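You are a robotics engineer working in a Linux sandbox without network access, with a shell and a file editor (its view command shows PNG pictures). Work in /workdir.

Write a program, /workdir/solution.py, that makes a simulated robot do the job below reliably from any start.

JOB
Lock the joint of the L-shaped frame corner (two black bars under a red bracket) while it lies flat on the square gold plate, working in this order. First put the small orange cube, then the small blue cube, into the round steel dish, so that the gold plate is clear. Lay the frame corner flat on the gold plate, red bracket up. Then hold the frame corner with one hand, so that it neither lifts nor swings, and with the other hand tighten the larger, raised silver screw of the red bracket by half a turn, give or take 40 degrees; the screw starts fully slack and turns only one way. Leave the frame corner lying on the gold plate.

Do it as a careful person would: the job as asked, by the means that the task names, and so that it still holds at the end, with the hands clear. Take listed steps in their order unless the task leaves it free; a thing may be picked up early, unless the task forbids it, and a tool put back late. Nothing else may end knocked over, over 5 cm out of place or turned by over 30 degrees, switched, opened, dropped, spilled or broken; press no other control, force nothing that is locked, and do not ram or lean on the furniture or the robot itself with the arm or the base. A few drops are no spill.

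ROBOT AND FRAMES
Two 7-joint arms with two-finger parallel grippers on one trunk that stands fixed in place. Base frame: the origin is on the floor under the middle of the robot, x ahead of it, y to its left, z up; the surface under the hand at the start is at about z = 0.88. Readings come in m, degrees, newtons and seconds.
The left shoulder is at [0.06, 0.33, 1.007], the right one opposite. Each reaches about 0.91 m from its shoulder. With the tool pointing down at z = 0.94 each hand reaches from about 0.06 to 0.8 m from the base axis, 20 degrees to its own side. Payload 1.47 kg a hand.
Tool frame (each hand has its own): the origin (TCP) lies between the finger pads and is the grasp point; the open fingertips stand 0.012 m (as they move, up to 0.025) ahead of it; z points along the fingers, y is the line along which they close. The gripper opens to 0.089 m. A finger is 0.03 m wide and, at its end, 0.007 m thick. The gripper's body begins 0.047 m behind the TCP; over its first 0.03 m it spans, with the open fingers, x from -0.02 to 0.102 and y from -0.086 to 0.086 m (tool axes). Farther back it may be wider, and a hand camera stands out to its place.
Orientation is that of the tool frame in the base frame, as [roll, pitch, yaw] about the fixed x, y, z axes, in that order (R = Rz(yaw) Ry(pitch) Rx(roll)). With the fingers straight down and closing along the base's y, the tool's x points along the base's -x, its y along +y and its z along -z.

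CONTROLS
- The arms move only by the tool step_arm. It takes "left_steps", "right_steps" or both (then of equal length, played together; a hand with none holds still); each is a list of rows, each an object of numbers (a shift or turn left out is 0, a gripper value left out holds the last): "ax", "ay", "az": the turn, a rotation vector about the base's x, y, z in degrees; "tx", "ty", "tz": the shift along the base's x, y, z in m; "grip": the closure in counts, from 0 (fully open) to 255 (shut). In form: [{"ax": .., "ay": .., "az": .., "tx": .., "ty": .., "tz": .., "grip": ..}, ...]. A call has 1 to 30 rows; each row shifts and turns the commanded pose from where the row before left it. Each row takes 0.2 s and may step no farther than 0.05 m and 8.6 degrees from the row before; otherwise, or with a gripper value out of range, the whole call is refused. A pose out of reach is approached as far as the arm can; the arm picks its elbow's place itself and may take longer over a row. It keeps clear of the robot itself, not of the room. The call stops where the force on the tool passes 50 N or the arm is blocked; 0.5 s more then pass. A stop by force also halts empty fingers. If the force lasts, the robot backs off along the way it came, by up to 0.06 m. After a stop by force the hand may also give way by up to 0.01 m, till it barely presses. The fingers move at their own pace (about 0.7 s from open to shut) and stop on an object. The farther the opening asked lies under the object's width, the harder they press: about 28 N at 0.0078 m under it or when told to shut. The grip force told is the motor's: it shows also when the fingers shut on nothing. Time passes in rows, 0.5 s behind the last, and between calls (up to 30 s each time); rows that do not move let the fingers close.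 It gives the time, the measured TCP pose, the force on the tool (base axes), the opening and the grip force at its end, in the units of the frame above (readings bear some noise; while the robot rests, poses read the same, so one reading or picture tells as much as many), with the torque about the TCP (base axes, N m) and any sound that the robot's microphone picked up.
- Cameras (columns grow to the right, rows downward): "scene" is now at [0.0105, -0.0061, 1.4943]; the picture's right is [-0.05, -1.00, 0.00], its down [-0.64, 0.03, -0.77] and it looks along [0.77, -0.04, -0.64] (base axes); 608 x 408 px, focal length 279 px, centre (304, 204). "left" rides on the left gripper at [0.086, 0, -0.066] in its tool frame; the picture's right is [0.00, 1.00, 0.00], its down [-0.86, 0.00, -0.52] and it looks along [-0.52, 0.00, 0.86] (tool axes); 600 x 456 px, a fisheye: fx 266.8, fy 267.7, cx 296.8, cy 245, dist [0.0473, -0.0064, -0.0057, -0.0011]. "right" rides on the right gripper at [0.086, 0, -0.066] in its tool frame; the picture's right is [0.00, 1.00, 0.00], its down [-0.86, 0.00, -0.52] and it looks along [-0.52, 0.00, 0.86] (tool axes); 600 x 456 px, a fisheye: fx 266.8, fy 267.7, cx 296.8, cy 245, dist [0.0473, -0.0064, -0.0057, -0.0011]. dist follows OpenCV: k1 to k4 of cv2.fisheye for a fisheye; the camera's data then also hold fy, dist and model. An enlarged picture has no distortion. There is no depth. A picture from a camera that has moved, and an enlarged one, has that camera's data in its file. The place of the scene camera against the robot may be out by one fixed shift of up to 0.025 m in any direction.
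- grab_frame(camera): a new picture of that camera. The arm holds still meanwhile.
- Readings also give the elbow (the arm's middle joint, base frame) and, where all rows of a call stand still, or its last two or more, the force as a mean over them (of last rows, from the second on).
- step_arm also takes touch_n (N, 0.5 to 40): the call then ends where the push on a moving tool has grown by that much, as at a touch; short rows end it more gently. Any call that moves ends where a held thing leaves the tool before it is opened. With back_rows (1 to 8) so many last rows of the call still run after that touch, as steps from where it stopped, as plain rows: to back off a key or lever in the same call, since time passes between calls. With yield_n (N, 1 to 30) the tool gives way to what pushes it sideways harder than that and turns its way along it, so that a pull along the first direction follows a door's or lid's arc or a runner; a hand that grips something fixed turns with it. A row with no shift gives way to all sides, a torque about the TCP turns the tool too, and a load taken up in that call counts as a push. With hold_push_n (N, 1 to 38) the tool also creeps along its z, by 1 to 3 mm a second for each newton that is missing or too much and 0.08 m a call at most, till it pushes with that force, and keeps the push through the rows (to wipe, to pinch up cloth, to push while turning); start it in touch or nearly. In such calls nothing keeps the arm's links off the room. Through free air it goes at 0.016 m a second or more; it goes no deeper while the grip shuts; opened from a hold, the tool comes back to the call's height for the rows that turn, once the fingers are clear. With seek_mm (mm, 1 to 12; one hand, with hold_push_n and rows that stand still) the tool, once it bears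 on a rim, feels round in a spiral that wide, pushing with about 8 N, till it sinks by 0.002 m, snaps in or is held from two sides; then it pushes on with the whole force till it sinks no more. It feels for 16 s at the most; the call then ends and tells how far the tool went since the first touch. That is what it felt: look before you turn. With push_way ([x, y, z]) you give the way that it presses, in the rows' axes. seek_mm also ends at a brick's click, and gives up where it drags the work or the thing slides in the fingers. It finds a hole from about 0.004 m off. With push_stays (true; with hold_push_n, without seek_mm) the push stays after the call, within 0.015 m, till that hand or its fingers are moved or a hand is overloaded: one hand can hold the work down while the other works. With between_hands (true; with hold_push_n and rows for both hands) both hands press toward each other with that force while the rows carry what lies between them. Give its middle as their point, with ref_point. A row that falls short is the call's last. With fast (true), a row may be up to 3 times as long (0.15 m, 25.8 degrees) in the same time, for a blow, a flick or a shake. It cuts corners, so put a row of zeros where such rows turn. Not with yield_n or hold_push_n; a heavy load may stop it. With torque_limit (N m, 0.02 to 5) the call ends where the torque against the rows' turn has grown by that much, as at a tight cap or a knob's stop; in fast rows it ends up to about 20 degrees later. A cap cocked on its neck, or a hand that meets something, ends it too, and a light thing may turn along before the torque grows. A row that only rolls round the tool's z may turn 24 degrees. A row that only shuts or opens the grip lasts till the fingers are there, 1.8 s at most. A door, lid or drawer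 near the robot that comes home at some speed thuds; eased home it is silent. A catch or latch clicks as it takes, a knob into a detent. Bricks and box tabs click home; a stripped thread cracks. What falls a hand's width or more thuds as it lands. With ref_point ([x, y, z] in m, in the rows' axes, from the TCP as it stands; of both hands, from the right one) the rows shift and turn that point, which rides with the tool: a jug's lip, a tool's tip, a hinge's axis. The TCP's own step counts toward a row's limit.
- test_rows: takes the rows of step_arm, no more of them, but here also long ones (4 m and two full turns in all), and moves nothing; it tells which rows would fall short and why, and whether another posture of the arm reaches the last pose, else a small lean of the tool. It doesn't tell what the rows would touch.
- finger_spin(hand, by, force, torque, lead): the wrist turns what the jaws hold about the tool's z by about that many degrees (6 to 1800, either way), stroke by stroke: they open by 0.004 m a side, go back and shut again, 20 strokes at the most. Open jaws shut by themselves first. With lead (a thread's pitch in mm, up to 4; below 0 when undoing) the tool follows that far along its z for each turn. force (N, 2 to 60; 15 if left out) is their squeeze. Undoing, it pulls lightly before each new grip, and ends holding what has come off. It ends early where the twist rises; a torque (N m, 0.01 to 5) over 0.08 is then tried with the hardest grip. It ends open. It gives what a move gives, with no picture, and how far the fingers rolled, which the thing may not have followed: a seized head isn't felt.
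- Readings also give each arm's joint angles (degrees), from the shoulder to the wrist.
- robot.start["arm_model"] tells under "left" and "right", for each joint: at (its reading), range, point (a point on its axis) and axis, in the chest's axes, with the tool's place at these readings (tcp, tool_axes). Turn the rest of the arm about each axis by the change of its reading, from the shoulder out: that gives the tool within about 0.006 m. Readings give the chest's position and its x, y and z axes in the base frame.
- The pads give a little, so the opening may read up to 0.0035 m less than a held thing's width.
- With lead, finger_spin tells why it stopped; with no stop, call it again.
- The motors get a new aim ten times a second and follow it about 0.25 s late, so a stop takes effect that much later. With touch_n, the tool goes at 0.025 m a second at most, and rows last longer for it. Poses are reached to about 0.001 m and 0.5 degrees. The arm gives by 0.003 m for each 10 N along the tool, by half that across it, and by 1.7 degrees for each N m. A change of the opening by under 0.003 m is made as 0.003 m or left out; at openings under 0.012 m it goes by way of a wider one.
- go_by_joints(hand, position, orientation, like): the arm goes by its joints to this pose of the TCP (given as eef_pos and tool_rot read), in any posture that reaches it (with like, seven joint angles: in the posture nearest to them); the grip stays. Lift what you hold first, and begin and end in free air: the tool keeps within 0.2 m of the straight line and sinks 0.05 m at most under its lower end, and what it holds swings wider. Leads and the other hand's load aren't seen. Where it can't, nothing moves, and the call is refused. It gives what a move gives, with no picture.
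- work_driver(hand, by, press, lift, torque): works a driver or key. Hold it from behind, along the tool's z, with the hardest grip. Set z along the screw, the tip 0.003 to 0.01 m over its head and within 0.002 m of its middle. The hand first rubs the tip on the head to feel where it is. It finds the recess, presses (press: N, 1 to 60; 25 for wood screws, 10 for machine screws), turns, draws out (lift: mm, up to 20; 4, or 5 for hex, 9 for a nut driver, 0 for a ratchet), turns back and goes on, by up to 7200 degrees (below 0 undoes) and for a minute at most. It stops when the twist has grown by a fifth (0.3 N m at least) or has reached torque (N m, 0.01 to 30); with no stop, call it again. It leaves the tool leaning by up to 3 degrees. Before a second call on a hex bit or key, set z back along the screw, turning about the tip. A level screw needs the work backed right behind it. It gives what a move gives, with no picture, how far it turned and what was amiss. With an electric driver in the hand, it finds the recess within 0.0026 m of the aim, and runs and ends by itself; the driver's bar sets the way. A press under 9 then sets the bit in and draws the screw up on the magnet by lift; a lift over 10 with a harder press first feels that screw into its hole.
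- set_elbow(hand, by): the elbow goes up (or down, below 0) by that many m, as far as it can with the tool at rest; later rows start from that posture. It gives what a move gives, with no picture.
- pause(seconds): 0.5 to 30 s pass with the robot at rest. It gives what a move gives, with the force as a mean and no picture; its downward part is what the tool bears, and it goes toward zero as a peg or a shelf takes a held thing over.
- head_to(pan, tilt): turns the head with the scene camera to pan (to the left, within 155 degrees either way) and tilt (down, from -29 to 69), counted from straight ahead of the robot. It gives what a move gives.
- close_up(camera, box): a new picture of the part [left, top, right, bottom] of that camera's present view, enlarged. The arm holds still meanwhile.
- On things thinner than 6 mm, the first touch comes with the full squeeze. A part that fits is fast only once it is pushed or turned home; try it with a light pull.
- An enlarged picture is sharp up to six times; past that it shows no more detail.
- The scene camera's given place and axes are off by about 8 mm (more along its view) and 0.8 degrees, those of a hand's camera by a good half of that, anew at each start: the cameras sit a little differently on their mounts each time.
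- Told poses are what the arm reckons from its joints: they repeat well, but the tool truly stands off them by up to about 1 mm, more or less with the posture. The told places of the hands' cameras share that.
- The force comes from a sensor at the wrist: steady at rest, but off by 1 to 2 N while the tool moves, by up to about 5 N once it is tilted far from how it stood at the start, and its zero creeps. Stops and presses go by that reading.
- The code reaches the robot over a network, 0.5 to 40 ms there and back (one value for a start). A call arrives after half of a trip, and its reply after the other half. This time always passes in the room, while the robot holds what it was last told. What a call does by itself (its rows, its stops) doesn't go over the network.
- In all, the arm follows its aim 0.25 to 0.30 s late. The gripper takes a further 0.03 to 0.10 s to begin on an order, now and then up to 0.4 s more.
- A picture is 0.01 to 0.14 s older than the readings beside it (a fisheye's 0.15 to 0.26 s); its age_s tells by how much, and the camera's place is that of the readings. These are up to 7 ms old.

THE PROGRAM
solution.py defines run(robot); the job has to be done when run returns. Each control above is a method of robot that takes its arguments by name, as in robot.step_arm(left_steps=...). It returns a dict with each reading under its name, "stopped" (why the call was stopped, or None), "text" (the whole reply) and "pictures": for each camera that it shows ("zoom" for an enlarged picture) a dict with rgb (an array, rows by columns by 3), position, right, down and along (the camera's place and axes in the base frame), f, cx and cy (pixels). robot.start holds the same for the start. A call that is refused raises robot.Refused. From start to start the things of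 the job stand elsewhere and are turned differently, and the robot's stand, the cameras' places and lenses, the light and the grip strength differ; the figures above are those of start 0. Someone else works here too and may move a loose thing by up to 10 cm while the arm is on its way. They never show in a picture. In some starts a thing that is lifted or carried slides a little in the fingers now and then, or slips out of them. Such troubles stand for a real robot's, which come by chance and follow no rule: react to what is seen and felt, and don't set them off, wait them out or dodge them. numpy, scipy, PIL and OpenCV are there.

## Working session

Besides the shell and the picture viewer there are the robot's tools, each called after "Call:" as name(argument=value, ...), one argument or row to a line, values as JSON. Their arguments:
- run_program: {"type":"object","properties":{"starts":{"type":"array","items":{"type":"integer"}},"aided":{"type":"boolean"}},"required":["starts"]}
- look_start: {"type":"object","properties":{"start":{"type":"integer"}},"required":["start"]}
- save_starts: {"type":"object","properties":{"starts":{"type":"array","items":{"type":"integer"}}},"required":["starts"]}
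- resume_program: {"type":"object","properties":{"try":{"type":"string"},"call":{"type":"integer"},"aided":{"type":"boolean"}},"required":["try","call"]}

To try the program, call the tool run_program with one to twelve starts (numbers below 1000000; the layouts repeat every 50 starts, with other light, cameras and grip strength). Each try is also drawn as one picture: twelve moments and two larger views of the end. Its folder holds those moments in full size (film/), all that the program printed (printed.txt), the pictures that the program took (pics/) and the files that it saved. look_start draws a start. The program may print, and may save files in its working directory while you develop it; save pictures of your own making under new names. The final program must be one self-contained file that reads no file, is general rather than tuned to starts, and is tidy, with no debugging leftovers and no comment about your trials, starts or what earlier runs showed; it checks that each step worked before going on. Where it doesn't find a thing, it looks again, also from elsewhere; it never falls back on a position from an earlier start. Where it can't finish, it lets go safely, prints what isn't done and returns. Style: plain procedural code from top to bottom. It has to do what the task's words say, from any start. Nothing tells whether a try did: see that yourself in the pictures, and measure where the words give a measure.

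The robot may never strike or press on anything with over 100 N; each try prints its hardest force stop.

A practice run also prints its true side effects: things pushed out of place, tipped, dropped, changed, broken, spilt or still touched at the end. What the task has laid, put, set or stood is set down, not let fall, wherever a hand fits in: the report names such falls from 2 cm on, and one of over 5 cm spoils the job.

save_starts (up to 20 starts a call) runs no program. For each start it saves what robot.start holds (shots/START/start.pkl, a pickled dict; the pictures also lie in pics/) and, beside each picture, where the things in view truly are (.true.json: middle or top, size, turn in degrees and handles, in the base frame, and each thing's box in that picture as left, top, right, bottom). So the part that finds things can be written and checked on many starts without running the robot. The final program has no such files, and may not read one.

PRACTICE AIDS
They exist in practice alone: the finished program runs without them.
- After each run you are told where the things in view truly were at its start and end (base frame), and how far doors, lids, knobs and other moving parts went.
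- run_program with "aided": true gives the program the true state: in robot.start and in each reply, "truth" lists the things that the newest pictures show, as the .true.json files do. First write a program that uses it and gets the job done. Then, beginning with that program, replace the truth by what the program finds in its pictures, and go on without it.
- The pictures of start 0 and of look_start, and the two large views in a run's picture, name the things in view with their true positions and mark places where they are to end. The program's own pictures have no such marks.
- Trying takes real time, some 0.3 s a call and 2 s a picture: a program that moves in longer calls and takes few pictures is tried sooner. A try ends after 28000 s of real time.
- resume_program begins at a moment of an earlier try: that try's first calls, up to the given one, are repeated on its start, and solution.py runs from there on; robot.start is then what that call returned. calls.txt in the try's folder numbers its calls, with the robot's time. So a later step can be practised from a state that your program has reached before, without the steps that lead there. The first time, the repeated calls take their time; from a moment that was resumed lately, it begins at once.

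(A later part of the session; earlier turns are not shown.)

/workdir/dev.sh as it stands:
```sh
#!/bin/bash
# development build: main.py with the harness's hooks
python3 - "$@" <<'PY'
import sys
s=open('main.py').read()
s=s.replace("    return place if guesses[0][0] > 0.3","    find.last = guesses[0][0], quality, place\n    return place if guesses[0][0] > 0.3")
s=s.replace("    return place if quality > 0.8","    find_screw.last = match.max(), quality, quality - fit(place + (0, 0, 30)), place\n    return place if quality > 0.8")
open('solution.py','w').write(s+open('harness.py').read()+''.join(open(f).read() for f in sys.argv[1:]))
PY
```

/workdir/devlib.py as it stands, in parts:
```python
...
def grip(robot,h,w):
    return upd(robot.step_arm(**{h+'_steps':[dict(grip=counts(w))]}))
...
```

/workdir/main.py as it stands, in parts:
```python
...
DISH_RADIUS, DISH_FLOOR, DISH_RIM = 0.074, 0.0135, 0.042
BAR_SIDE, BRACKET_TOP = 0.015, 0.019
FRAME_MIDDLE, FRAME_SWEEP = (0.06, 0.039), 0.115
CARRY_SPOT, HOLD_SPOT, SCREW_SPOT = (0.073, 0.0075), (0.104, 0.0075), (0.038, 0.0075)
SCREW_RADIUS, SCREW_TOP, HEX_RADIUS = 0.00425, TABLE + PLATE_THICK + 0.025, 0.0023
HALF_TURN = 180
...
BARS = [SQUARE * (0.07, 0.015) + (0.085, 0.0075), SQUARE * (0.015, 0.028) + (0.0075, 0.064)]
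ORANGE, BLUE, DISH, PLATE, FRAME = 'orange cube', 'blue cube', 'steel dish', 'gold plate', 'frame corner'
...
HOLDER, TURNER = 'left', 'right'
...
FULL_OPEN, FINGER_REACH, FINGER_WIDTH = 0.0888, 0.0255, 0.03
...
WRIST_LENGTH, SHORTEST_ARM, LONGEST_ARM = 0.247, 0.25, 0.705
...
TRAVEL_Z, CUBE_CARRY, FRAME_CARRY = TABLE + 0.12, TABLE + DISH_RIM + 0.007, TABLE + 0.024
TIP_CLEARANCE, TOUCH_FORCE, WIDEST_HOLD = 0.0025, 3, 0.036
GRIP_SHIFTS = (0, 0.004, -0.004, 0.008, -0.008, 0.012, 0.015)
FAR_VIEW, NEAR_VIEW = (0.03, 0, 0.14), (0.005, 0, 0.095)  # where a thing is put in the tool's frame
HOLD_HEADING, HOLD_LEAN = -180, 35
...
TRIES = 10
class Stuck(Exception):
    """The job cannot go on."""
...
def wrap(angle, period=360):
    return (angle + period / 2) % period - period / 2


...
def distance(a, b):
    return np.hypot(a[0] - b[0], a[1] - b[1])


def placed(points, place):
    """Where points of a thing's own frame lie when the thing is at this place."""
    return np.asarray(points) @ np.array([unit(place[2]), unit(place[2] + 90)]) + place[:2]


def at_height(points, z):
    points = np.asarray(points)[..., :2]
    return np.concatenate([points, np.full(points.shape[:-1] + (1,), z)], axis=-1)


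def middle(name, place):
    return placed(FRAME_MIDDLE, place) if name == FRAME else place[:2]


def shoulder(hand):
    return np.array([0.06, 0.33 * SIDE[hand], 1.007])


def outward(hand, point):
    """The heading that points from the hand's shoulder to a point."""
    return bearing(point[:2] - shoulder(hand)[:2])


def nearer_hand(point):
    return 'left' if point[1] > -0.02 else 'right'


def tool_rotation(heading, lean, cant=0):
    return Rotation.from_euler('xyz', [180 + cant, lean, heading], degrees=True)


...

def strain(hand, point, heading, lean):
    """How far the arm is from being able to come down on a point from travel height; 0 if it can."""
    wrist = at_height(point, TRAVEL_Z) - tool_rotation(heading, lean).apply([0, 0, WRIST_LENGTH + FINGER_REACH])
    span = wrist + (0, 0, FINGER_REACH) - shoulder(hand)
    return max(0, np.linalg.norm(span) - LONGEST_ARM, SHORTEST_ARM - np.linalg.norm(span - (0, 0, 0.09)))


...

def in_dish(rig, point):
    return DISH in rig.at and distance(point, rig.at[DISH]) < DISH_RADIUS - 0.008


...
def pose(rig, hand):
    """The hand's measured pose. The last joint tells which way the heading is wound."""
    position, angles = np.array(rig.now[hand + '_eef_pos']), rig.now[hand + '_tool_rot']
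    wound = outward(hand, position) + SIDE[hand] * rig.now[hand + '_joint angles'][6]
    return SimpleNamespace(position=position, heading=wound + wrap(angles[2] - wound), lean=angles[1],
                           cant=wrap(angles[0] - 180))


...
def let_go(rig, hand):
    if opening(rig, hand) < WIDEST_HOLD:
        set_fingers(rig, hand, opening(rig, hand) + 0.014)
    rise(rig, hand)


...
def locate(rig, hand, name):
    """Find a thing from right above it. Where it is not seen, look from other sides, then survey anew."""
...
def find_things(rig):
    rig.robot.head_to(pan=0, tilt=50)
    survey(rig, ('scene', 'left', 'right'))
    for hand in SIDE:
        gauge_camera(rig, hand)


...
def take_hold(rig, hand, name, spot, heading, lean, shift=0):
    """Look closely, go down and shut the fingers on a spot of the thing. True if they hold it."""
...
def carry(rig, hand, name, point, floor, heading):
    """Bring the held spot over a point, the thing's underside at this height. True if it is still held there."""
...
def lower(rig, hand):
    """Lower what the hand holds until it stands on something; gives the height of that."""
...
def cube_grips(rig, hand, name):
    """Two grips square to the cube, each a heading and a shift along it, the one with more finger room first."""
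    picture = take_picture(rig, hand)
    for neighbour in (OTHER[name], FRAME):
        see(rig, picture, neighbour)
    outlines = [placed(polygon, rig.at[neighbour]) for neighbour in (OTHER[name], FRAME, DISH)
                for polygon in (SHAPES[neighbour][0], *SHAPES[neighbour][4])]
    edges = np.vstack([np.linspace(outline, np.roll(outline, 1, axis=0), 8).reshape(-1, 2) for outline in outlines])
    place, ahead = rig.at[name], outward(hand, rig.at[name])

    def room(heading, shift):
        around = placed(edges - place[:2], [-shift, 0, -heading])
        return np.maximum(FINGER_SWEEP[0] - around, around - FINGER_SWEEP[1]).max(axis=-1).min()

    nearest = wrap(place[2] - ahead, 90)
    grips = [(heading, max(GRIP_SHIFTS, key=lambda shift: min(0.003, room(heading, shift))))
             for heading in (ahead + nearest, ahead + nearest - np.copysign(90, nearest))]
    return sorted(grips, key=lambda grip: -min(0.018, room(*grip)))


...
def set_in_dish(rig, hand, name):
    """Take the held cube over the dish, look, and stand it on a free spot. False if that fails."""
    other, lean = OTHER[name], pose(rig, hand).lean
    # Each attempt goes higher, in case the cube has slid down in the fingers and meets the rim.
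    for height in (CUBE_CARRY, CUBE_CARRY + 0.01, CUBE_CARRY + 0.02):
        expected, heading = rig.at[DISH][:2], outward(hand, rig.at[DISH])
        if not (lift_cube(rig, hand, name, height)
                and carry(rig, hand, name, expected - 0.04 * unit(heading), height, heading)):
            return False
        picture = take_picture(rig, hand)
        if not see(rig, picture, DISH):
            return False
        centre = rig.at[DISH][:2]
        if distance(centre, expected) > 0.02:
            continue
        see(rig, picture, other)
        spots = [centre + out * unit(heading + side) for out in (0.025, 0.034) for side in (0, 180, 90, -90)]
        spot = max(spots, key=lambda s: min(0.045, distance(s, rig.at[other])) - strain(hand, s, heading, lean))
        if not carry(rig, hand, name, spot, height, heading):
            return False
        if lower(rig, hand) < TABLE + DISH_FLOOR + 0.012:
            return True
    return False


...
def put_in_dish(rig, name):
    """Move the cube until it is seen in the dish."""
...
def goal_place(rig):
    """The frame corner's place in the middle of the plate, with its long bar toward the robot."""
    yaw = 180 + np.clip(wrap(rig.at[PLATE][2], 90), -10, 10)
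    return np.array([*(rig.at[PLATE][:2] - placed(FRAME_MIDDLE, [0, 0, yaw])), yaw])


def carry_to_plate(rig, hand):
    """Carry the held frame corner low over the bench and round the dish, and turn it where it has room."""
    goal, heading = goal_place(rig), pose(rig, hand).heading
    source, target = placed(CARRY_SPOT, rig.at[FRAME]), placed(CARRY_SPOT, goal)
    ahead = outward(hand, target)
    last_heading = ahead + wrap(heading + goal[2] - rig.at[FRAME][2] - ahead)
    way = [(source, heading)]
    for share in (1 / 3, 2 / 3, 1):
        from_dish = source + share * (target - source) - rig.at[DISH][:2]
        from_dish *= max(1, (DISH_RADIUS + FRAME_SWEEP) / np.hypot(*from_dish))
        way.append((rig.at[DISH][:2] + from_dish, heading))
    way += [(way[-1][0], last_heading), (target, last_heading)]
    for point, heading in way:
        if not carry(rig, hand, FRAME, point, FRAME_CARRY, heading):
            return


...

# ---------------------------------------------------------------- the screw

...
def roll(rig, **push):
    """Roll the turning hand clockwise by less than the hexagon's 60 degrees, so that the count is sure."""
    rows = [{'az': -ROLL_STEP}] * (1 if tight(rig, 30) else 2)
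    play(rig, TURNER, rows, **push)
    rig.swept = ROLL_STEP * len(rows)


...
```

```bash
cd /workdir && python3 - <<'E'
s=open('main.py').read()
s=s.replace('''FRAME_MIDDLE, FRAME_SWEEP = (0.06, 0.039), 0.115
CARRY_SPOT, HOLD_SPOT, SCREW_SPOT = (0.073, 0.0075), (0.104, 0.0075), (0.038, 0.0075)
''','''FRAME_MIDDLE, HOLD_SPOT, SCREW_SPOT = (0.06, 0.039), (0.104, 0.0075), (0.038, 0.0075)
LONG_BAR_SPOT, SHORT_BAR_SPOT = (0.073, 0.0075), (0.0075, 0.072)
''')
s=s.replace("GRIP_SHIFTS = (0, 0.004, -0.004, 0.008, -0.008, 0.012, 0.015)\n","CUBE_SHIFTS = (0, 0.004, -0.004, 0.008, -0.008, 0.012, 0.015)\nFRAME_GRIPS = [(LONG_BAR_SPOT, 180), (LONG_BAR_SPOT, 0), (SHORT_BAR_SPOT, 90), (SHORT_BAR_SPOT, -90)]\n")
s=s.replace("max(GRIP_SHIFTS,","max(CUBE_SHIFTS,")
a=s.index("def strain("); b=s.index("def in_dish(")
s=s[:a]+'''def strain(hand, lean, *stops):
    """How far the arm is from being able to come down on these stops, each a point and a heading; 0 if it can."""
    worst = 0
    for point, heading in stops:
        wrist = at_height(point, TRAVEL_Z) - tool_rotation(heading, lean).apply([0, 0, WRIST_LENGTH + FINGER_REACH])
        span = wrist + (0, 0, FINGER_REACH) - shoulder(hand)
        worst = max(worst, np.linalg.norm(span) - LONGEST_ARM, SHORTEST_ARM - np.linalg.norm(span - (0, 0, 0.09)))
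    return worst


def easy_lean(hand, leans, *stops):
    return min(leans, key=lambda lean: strain(hand, lean, *stops))


'''+s[b:]
s=s.replace("strain(hand, s, heading, lean))","strain(hand, lean, (s, heading)))")
a=s.index("def carry_to_plate("); b=s.index("# ---------------------------------------------------------------- the screw")
s=s[:a]+'''def frame_grip(rig, hand, misses):
    """A spot, a heading and a lean for carrying the frame corner. They vary with each miss, in case of an obstacle."""
    place, goal, grips = rig.at[FRAME], goal_place(rig), []
    for spot, turn in FRAME_GRIPS:
        ahead = outward(hand, placed(spot, place))
        heading = ahead + wrap(place[2] + turn - ahead)
        stops = (placed(spot, place), heading), (placed(spot, goal), goal[2] + turn)
        lean = easy_lean(hand, np.roll((-15, -30, 0), -misses), *stops)
        if abs(heading - ahead) <= 125:
            grips.append((strain(hand, lean, *stops), (spot, heading, lean)))
    grips.sort(key=lambda grip: grip[0])
    return grips[misses // 2 % len(grips)][1]


def carry_to_plate(rig, hand, spot):
    """Carry the held frame corner low over the bench and round the dish, and turn it where it has room."""
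    goal, heading = goal_place(rig), pose(rig, hand).heading
    source, target = placed(spot, rig.at[FRAME]), placed(spot, goal)
    ahead = outward(hand, target)
    last_heading = ahead + wrap(heading + goal[2] - rig.at[FRAME][2] - ahead)
    clear = DISH_RADIUS + 0.014 + np.linalg.norm(np.vstack(BARS) - spot, axis=-1).max()
    way = [(source, heading)]
    for share in (1 / 3, 2 / 3, 1):
        from_dish = source + share * (target - source) - rig.at[DISH][:2]
        way.append((rig.at[DISH][:2] + from_dish * max(1, clear / np.hypot(*from_dish)), heading))
    way += [(way[-1][0], last_heading), (target, last_heading)]
    for point, heading in way:
        if not carry(rig, hand, FRAME, point, FRAME_CARRY, heading):
            return


def lay_frame(rig, most_shift=0.008, most_turn=8):
    """Move the frame corner until it is seen this near its place on the plate."""
    misses = 0
    for attempt in range(TRIES + 1):
        locate(rig, HOLDER, PLATE)
        hand = nearer_hand(middle(FRAME, rig.at[FRAME]))
        locate(rig, hand, FRAME)
        place, goal = rig.at[FRAME], goal_place(rig)
        if distance(middle(FRAME, place), rig.at[PLATE]) <= most_shift and abs(wrap(place[2] - goal[2])) <= most_turn:
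            return
        if attempt == TRIES:
            raise Stuck('the frame corner does not lie in the middle of the plate')
        spot, heading, lean = frame_grip(rig, hand, misses)
        if take_hold(rig, hand, FRAME, spot, heading, lean):
            carry_to_plate(rig, hand, spot)
            lower(rig, hand)
            let_go(rig, hand)
        else:
            misses += 1


'''+s[b:]
open('main.py','w').write(s)
E
grep -n "CARRY_SPOT\|FRAME_SWEEP\|strain(" main.py; awk 'length>120' main.py
cat > mc_lean.py <<'E'
import numpy as np, main as m, collections
from types import SimpleNamespace
rng=np.random.default_rng(0)
out=[];C=collections.Counter()
for i in range(4000):
    P=np.array([rng.choice([.4,.45,.5]),rng.choice([0,.05,.1]),0])
    mid=P[:2]+(rng.uniform(-0.2,0.24),rng.uniform(-0.42,0.05)); yaw=rng.uniform(0,360)
    if mid[0]<0.22 or m.distance(mid,P[:2]+(0.21,-0.37))<0.17: continue
    place=np.array([*(mid-m.placed(m.FRAME_MIDDLE,[0,0,yaw])),yaw])
    rig=SimpleNamespace(at={m.PLATE:P,m.FRAME:place}); goal=m.goal_place(rig); hand=m.nearer_hand(mid)
    spot,h,l=m.frame_grip(rig,hand,0)
    C[spot,int(l)]+=1
    out.append((l,m.strain(hand,l,(m.placed(spot,place),h)),m.strain(hand,l,(m.placed(spot,goal),h+goal[2]-yaw)),hand=='left',*mid,yaw,*P[:2]))
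out=np.array(out); np.set_printoptions(precision=3,suppress=True,linewidth=160)
print(C)
for k in (1,2): print('strain',k,np.mean(out[:,k]>0),np.mean(out[:,k]>0.015),out[:,k].max())
print(out[np.argsort(-out[:,1:3].max(axis=1))[:60:10]])
E
python3 mc_lean.py
cat > t_short.py <<'E'

FRAME_GRIPS[:] = FRAME_GRIPS[2:]


def _job(robot):
    rig = SimpleNamespace(robot=robot, now=dict(robot.start), at={}, mount={}, hexagon=None, swept=0, turned=0)
    find_things(rig)
    put_in_dish(rig, ORANGE)
    put_in_dish(rig, BLUE)
    lay_frame(rig)
    print('Done')


_run = _job
E
./dev.sh t_short.py
```

```text
127:def strain(hand, lean, *stops):
138:    return min(leans, key=lambda lean: strain(hand, lean, *stops))
615:        spot = max(spots, key=lambda s: min(0.045, distance(s, rig.at[other])) - strain(hand, lean, (s, heading)))
671:            grips.append((strain(hand, lean, *stops), (spot, heading, lean)))
Counter({((0.073, 0.0075), -15): 2960, ((0.073, 0.0075), 0): 117, ((0.0075, 0.072), -15): 49, ((0.073, 0.0075), -30): 38, ((0.0075, 0.072), -30): 5, ((0.0075, 0.072), 0): 5})
strain 1 0.001260239445494644 0.000630119722747322 0.025830751101713068
strain 2 0.000630119722747322 0.000630119722747322 0.030188465522390184
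[[-15.      0.026   0.03    0.      0.712  -0.033 301.989   0.5     0.1  ]
 [-15.      0.      0.      0.      0.598  -0.125 281.51    0.45    0.   ]
 [-15.      0.      0.      1.      0.365   0.021 205.511   0.45    0.05 ]
 [-15.      0.      0.      0.      0.321  -0.296  39.031   0.4     0.1  ]
 [-15.      0.      0.      1.      0.406  -0.003  81.313   0.5     0.   ]
 [-15.      0.      0.      1.      0.302   0.007 332.471   0.4     0.05 ]]
```

Call:
run_program(
  starts=[364,352,357,365],
  aided=true,
)

```text
start 364: the program ran to its end; ended at 231 s after 136 calls; force stops 0; side effects: none; picture: runs/046_start364/film.png
truly, at the start (base frame, m): orange test cube middle [0.47, 0.02, 0.891], turned -90.0 degrees; steel parts dish middle [0.65, 0.156, 0.901], turned -157.0 degrees; blue test cube middle [0.43, 0.08, 0.891], turned -90.0 degrees; frame corner middle [0.611, -0.058, 0.889], turned -13.0 degrees; gold build plate top [0.45, 0.05, 0.881], turned -90.0 degrees; spares case latch middle [0.606, -0.28, 0.965], slid to 0.0 (shut 0.0, open 0.026); gold build plate middle [0.45, 0.05, 0.881], turned -90.0 degrees; spares case lid middle [0.666, -0.323, 0.977], turned to -0.0 degrees (shut 0.0, open 96.0)
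truly, at the end (base frame, m): orange test cube middle [0.676, 0.148, 0.904], turned -106.0 degrees; steel parts dish middle [0.65, 0.156, 0.901], turned -157.0 degrees; blue test cube middle [0.629, 0.158, 0.904], turned -97.0 degrees; frame corner middle [0.45, 0.05, 0.891], turned -180.0 degrees; gold build plate top [0.45, 0.05, 0.881], turned -90.0 degrees; frame corner screw middle [0.472, 0.081, 0.903], turned to 0.0 degrees (shut 0.0, open 1440.0); gold build plate middle [0.45, 0.05, 0.881], turned -90.0 degrees; white test cube middle [0.788, -0.01, 0.89], turned -65.0 degrees; spares case latch middle [0.606, -0.28, 0.965], slid to 0.0 (shut 0.0, open 0.026); glass wash jar middle [0.59, 0.47, 0.925], turned -90.0 degrees; spares case lid middle [0.666, -0.323, 0.977], turned to -0.0 degrees (shut 0.0, open 96.0); filament dryer dial middle [0.804, 0.33, 0.923], turned to 0.0 degrees (shut 0.0, open 180.0)
truly, parts that move: spares case latch slides from 0 (shut) to 26 (open) mm: 0 at the start, 0 to 0 on the way, 0 at the end; spares case lid turns from 0 (shut) to 96 (open) degrees: -0 at the start, -0 to -0 on the way, -0 at the end; frame corner screw turns from 0 (shut) to 1440 (open) degrees: 0 at the start, 0 to 0 on the way, 0 at the end; filament dryer dial turns from 0 (shut) to 180 (open) degrees: 0 at the start, 0 to 0 on the way, 0 at the end; filament dryer lid turns from 0 (shut) to 105 (open) degrees: -0 at the start, -0 to -0 on the way, -0 at the end
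82 !! STOP stopped in row 1 (left hand): the held thing left the tool; the commanded pose is now the measured one
Done

start 352: the program ran to its end; ended at 202 s after 122 calls; force stops 0; side effects: none; picture: runs/046_start352/film.png
truly, at the start (base frame, m): orange test cube middle [0.42, -0.03, 0.891], turned -90.0 degrees; steel parts dish middle [0.569, -0.026, 0.901], turned -100.0 degrees; blue test cube middle [0.38, 0.03, 0.891], turned -90.0 degrees; frame corner middle [0.28, -0.145, 0.889], turned 26.0 degrees; gold build plate top [0.4, 0.0, 0.881], turned -90.0 degrees; frame corner screw middle [0.274, -0.183, 0.902], turned to -0.0 degrees (shut 0.0, open 1440.0); gold build plate middle [0.4, 0.0, 0.881], turned -90.0 degrees; spares case latch middle [0.556, -0.33, 0.965], slid to 0.0 (shut 0.0, open 0.026); spares case lid middle [0.616, -0.373, 0.977], turned to -0.0 degrees (shut 0.0, open 96.0); glass wash jar middle [0.54, 0.42, 0.925], turned -90.0 degrees
truly, at the end (base frame, m): orange test cube middle [0.593, -0.012, 0.904], turned -59.0 degrees; steel parts dish middle [0.569, -0.026, 0.901], turned -100.0 degrees; blue test cube middle [0.549, -0.039, 0.904], turned -149.0 degrees; frame corner middle [0.401, -0.003, 0.891], turned -180.0 degrees; gold build plate top [0.4, 0.0, 0.881], turned -90.0 degrees; frame corner screw middle [0.423, 0.029, 0.903], turned to 0.0 degrees (shut 0.0, open 1440.0); gold build plate middle [0.4, 0.0, 0.881], turned -90.0 degrees; spares case latch middle [0.556, -0.33, 0.965], slid to 0.0 (shut 0.0, open 0.026); white test cube middle [0.738, -0.06, 0.89], turned -65.0 degrees; spares case lid middle [0.616, -0.373, 0.977], turned to -0.0 degrees (shut 0.0, open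 96.0); spares case middle [0.614, -0.371, 0.924], turned -125.0 degrees; glass wash jar middle [0.54, 0.42, 0.925], turned -90.0 degrees; filament dryer cord middle [0.809, 0.091, 0.891]; filament dryer dial middle [0.754, 0.28, 0.923], turned to 0.0 degrees (shut 0.0, open 180.0)
truly, parts that move: frame corner screw turns from 0 (shut) to 1440 (open) degrees: -0 at the start, -0 to -0 on the way, 0 at the end; spares case latch slides from 0 (shut) to 26 (open) mm: 0 at the start, 0 to 0 on the way, 0 at the end; spares case lid turns from 0 (shut) to 96 (open) degrees: -0 at the start, -0 to -0 on the way, -0 at the end; filament dryer dial turns from 0 (shut) to 180 (open) degrees: 0 at the start, 0 to 0 on the way, 0 at the end
Done

start 357: the program ran to its end; ended at 206 s after 122 calls; force stops 0; side effects: none; picture: runs/046_start357/film.png
truly, at the start (base frame, m): orange test cube middle [0.52, 0.02, 0.891], turned -90.0 degrees; steel parts dish middle [0.723, 0.02, 0.901], turned -174.0 degrees; blue test cube middle [0.48, 0.08, 0.891], turned -90.0 degrees; frame corner middle [0.527, -0.115, 0.889], turned 24.0 degrees; gold build plate top [0.5, 0.05, 0.881], turned -90.0 degrees; gold build plate middle [0.5, 0.05, 0.881], turned -90.0 degrees; spares case latch middle [0.656, -0.28, 0.965], slid to 0.0 (shut 0.0, open 0.026)
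truly, at the end (base frame, m): steel parts dish middle [0.723, 0.02, 0.901], turned -174.0 degrees; blue test cube middle [0.701, 0.028, 0.904], turned -115.0 degrees; frame corner middle [0.5, 0.049, 0.891], turned -180.0 degrees; gold build plate top [0.5, 0.05, 0.881], turned -90.0 degrees; frame corner screw middle [0.521, 0.08, 0.903], turned to 0.0 degrees (shut 0.0, open 1440.0); gold build plate middle [0.5, 0.05, 0.881], turned -90.0 degrees; spares case latch middle [0.656, -0.28, 0.965], slid to 0.0 (shut 0.0, open 0.026); glass wash jar middle [0.64, 0.47, 0.925], turned -90.0 degrees; filament dryer dial middle [0.854, 0.33, 0.923], turned to 0.0 degrees (shut 0.0, open 180.0)
truly, parts that move: spares case latch slides from 0 (shut) to 26 (open) mm: 0 at the start, 0 to 0 on the way, 0 at the end; spares case lid turns from 0 (shut) to 96 (open) degrees: -0 at the start, -0 to -0 on the way, -0 at the end; frame corner screw turns from 0 (shut) to 1440 (open) degrees: 0 at the start, 0 to 0 on the way, 0 at the end; filament dryer dial turns from 0 (shut) to 180 (open) degrees: 0 at the start, 0 to 0 on the way, 0 at the end; printer door turns from 0 (shut) to 100 (open) degrees: 57.1 at the start, 57.1 to 57.1 on the way, 57.1 at the end
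Done

start 365: the program ran to its end; ended at 186 s after 120 calls; force stops 0; side effects: none; picture: runs/046_start365/film.png
truly, at the start (base frame, m): orange test cube middle [0.47, 0.02, 0.891], turned -90.0 degrees; steel parts dish middle [0.611, 0.067, 0.901], turned 175.0 degrees; blue test cube middle [0.43, 0.08, 0.891], turned -90.0 degrees; frame corner middle [0.308, 0.031, 0.889], turned -91.0 degrees; gold build plate top [0.45, 0.05, 0.881], turned -90.0 degrees; frame corner screw middle [0.277, 0.054, 0.902], turned to -0.0 degrees (shut 0.0, open 1440.0); spares case latch middle [0.606, -0.28, 0.965], slid to 0.0 (shut 0.0, open 0.026); gold build plate middle [0.45, 0.05, 0.881], turned -90.0 degrees; spares case lid middle [0.666, -0.323, 0.977], turned to -0.0 degrees (shut 0.0, open 96.0); spares case middle [0.664, -0.321, 0.924], turned -125.0 degrees
truly, at the end (base frame, m): orange test cube middle [0.636, 0.056, 0.904], turned -115.0 degrees; steel parts dish middle [0.611, 0.067, 0.901], turned 175.0 degrees; blue test cube middle [0.59, 0.078, 0.904], turned -115.0 degrees; frame corner middle [0.45, 0.051, 0.891], turned 180.0 degrees; gold build plate top [0.45, 0.05, 0.881], turned -90.0 degrees; frame corner screw middle [0.472, 0.082, 0.903], turned to 0.0 degrees (shut 0.0, open 1440.0); gold build plate middle [0.45, 0.05, 0.881], turned -90.0 degrees; white test cube middle [0.788, -0.01, 0.89], turned -65.0 degrees; spares case latch middle [0.606, -0.28, 0.965], slid to 0.0 (shut 0.0, open 0.026); glass wash jar middle [0.59, 0.47, 0.925], turned -90.0 degrees; spares case lid middle [0.666, -0.323, 0.977], turned to -0.0 degrees (shut 0.0, open 96.0); filament dryer dial middle [0.804, 0.33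, 0.923], turned to 0.0 degrees (shut 0.0, open 180.0)
truly, parts that move: frame corner screw turns from 0 (shut) to 1440 (open) degrees: -0 at the start, -0 to -0 on the way, 0 at the end; spares case latch slides from 0 (shut) to 26 (open) mm: 0 at the start, 0 to 0 on the way, 0 at the end; spares case lid turns from 0 (shut) to 96 (open) degrees: -0 at the start, -0 to -0 on the way, -0 at the end; filament dryer dial turns from 0 (shut) to 180 (open) degrees: 0 at the start, 0 to 0 on the way, 0 at the end
Done
```

```bash
cd /workdir && grep -h "frame corner'\|lower" runs/046_*/log.txt | grep -A1 "frame" | cut -c1-170; ./dev.sh
```

```text
106 take_hold right ['frame corner'] -> True [0.2211, -0.1449, 0.9104] h 116 l -15 w 0.0153 27.5 F [-0.5, 0.1, 0.7] T [0.0, -0.08, -0.01] elb 1.24
113 lower right [] -> 0.8856143172215495 [0.4534, -0.028, 0.9166] h -90 l -14 w 0.0148 27.6 F [-0.2, 0.6, -0.1] T [-0.08, -0.08, 0.0] elb 1.27
--
106 take_hold right ['frame corner'] -> True [0.4677, -0.1115, 0.9095] h 114 l -15 w 0.0148 24.8 F [-0.1, 0.1, 0.7] T [-0.05, 0.02, 0.01] elb 1.30
113 lower right [] -> 0.8797143172215495 [0.5524, 0.0222, 0.9107] h -90 l -15 w 0.0148 24.5 F [0.3, 0.7, 0.3] T [-0.14, -0.05, 0.02] elb 1.18
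--
103 take_hold right ['frame corner'] -> False [0.5664, -0.0194, 0.9995] h 77 l -15 w 0.0397 0.1 F [0.3, -0.9, -1.2] T [0.17, 0.05, 0.02] elb 1.27
120 take_hold right ['frame corner'] -> True [0.5865, 0.021, 0.913] h 77 l -30 w 0.0151 21.0 F [0.3, -2.2, -1.5] T [0.44, 0.09, 0.07] elb 1.26
127 lower right [] -> 0.8816159777180805 [0.503, 0.0294, 0.9137] h -90 l -30 w 0.0148 21.0 F [-0.7, 2.1, 0.3] T [-0.25, -0.1, 0.05] elb 1.19
--
105 take_hold left ['frame corner'] -> True [0.336, 0.0841, 0.9099] h -1 l -15 w 0.0151 20.6 F [0.3, 0.2, 0.7] T [-0.05, 0.03, 0.01] elb 1.28
112 lower left [] -> 0.8847728802829399 [0.5024, 0.0252, 0.9158] h -90 l -15 w 0.0149 20.5 F [-0.3, 0.1, 0.1] T [0.0, -0.06, 0.01] elb 1.28
```

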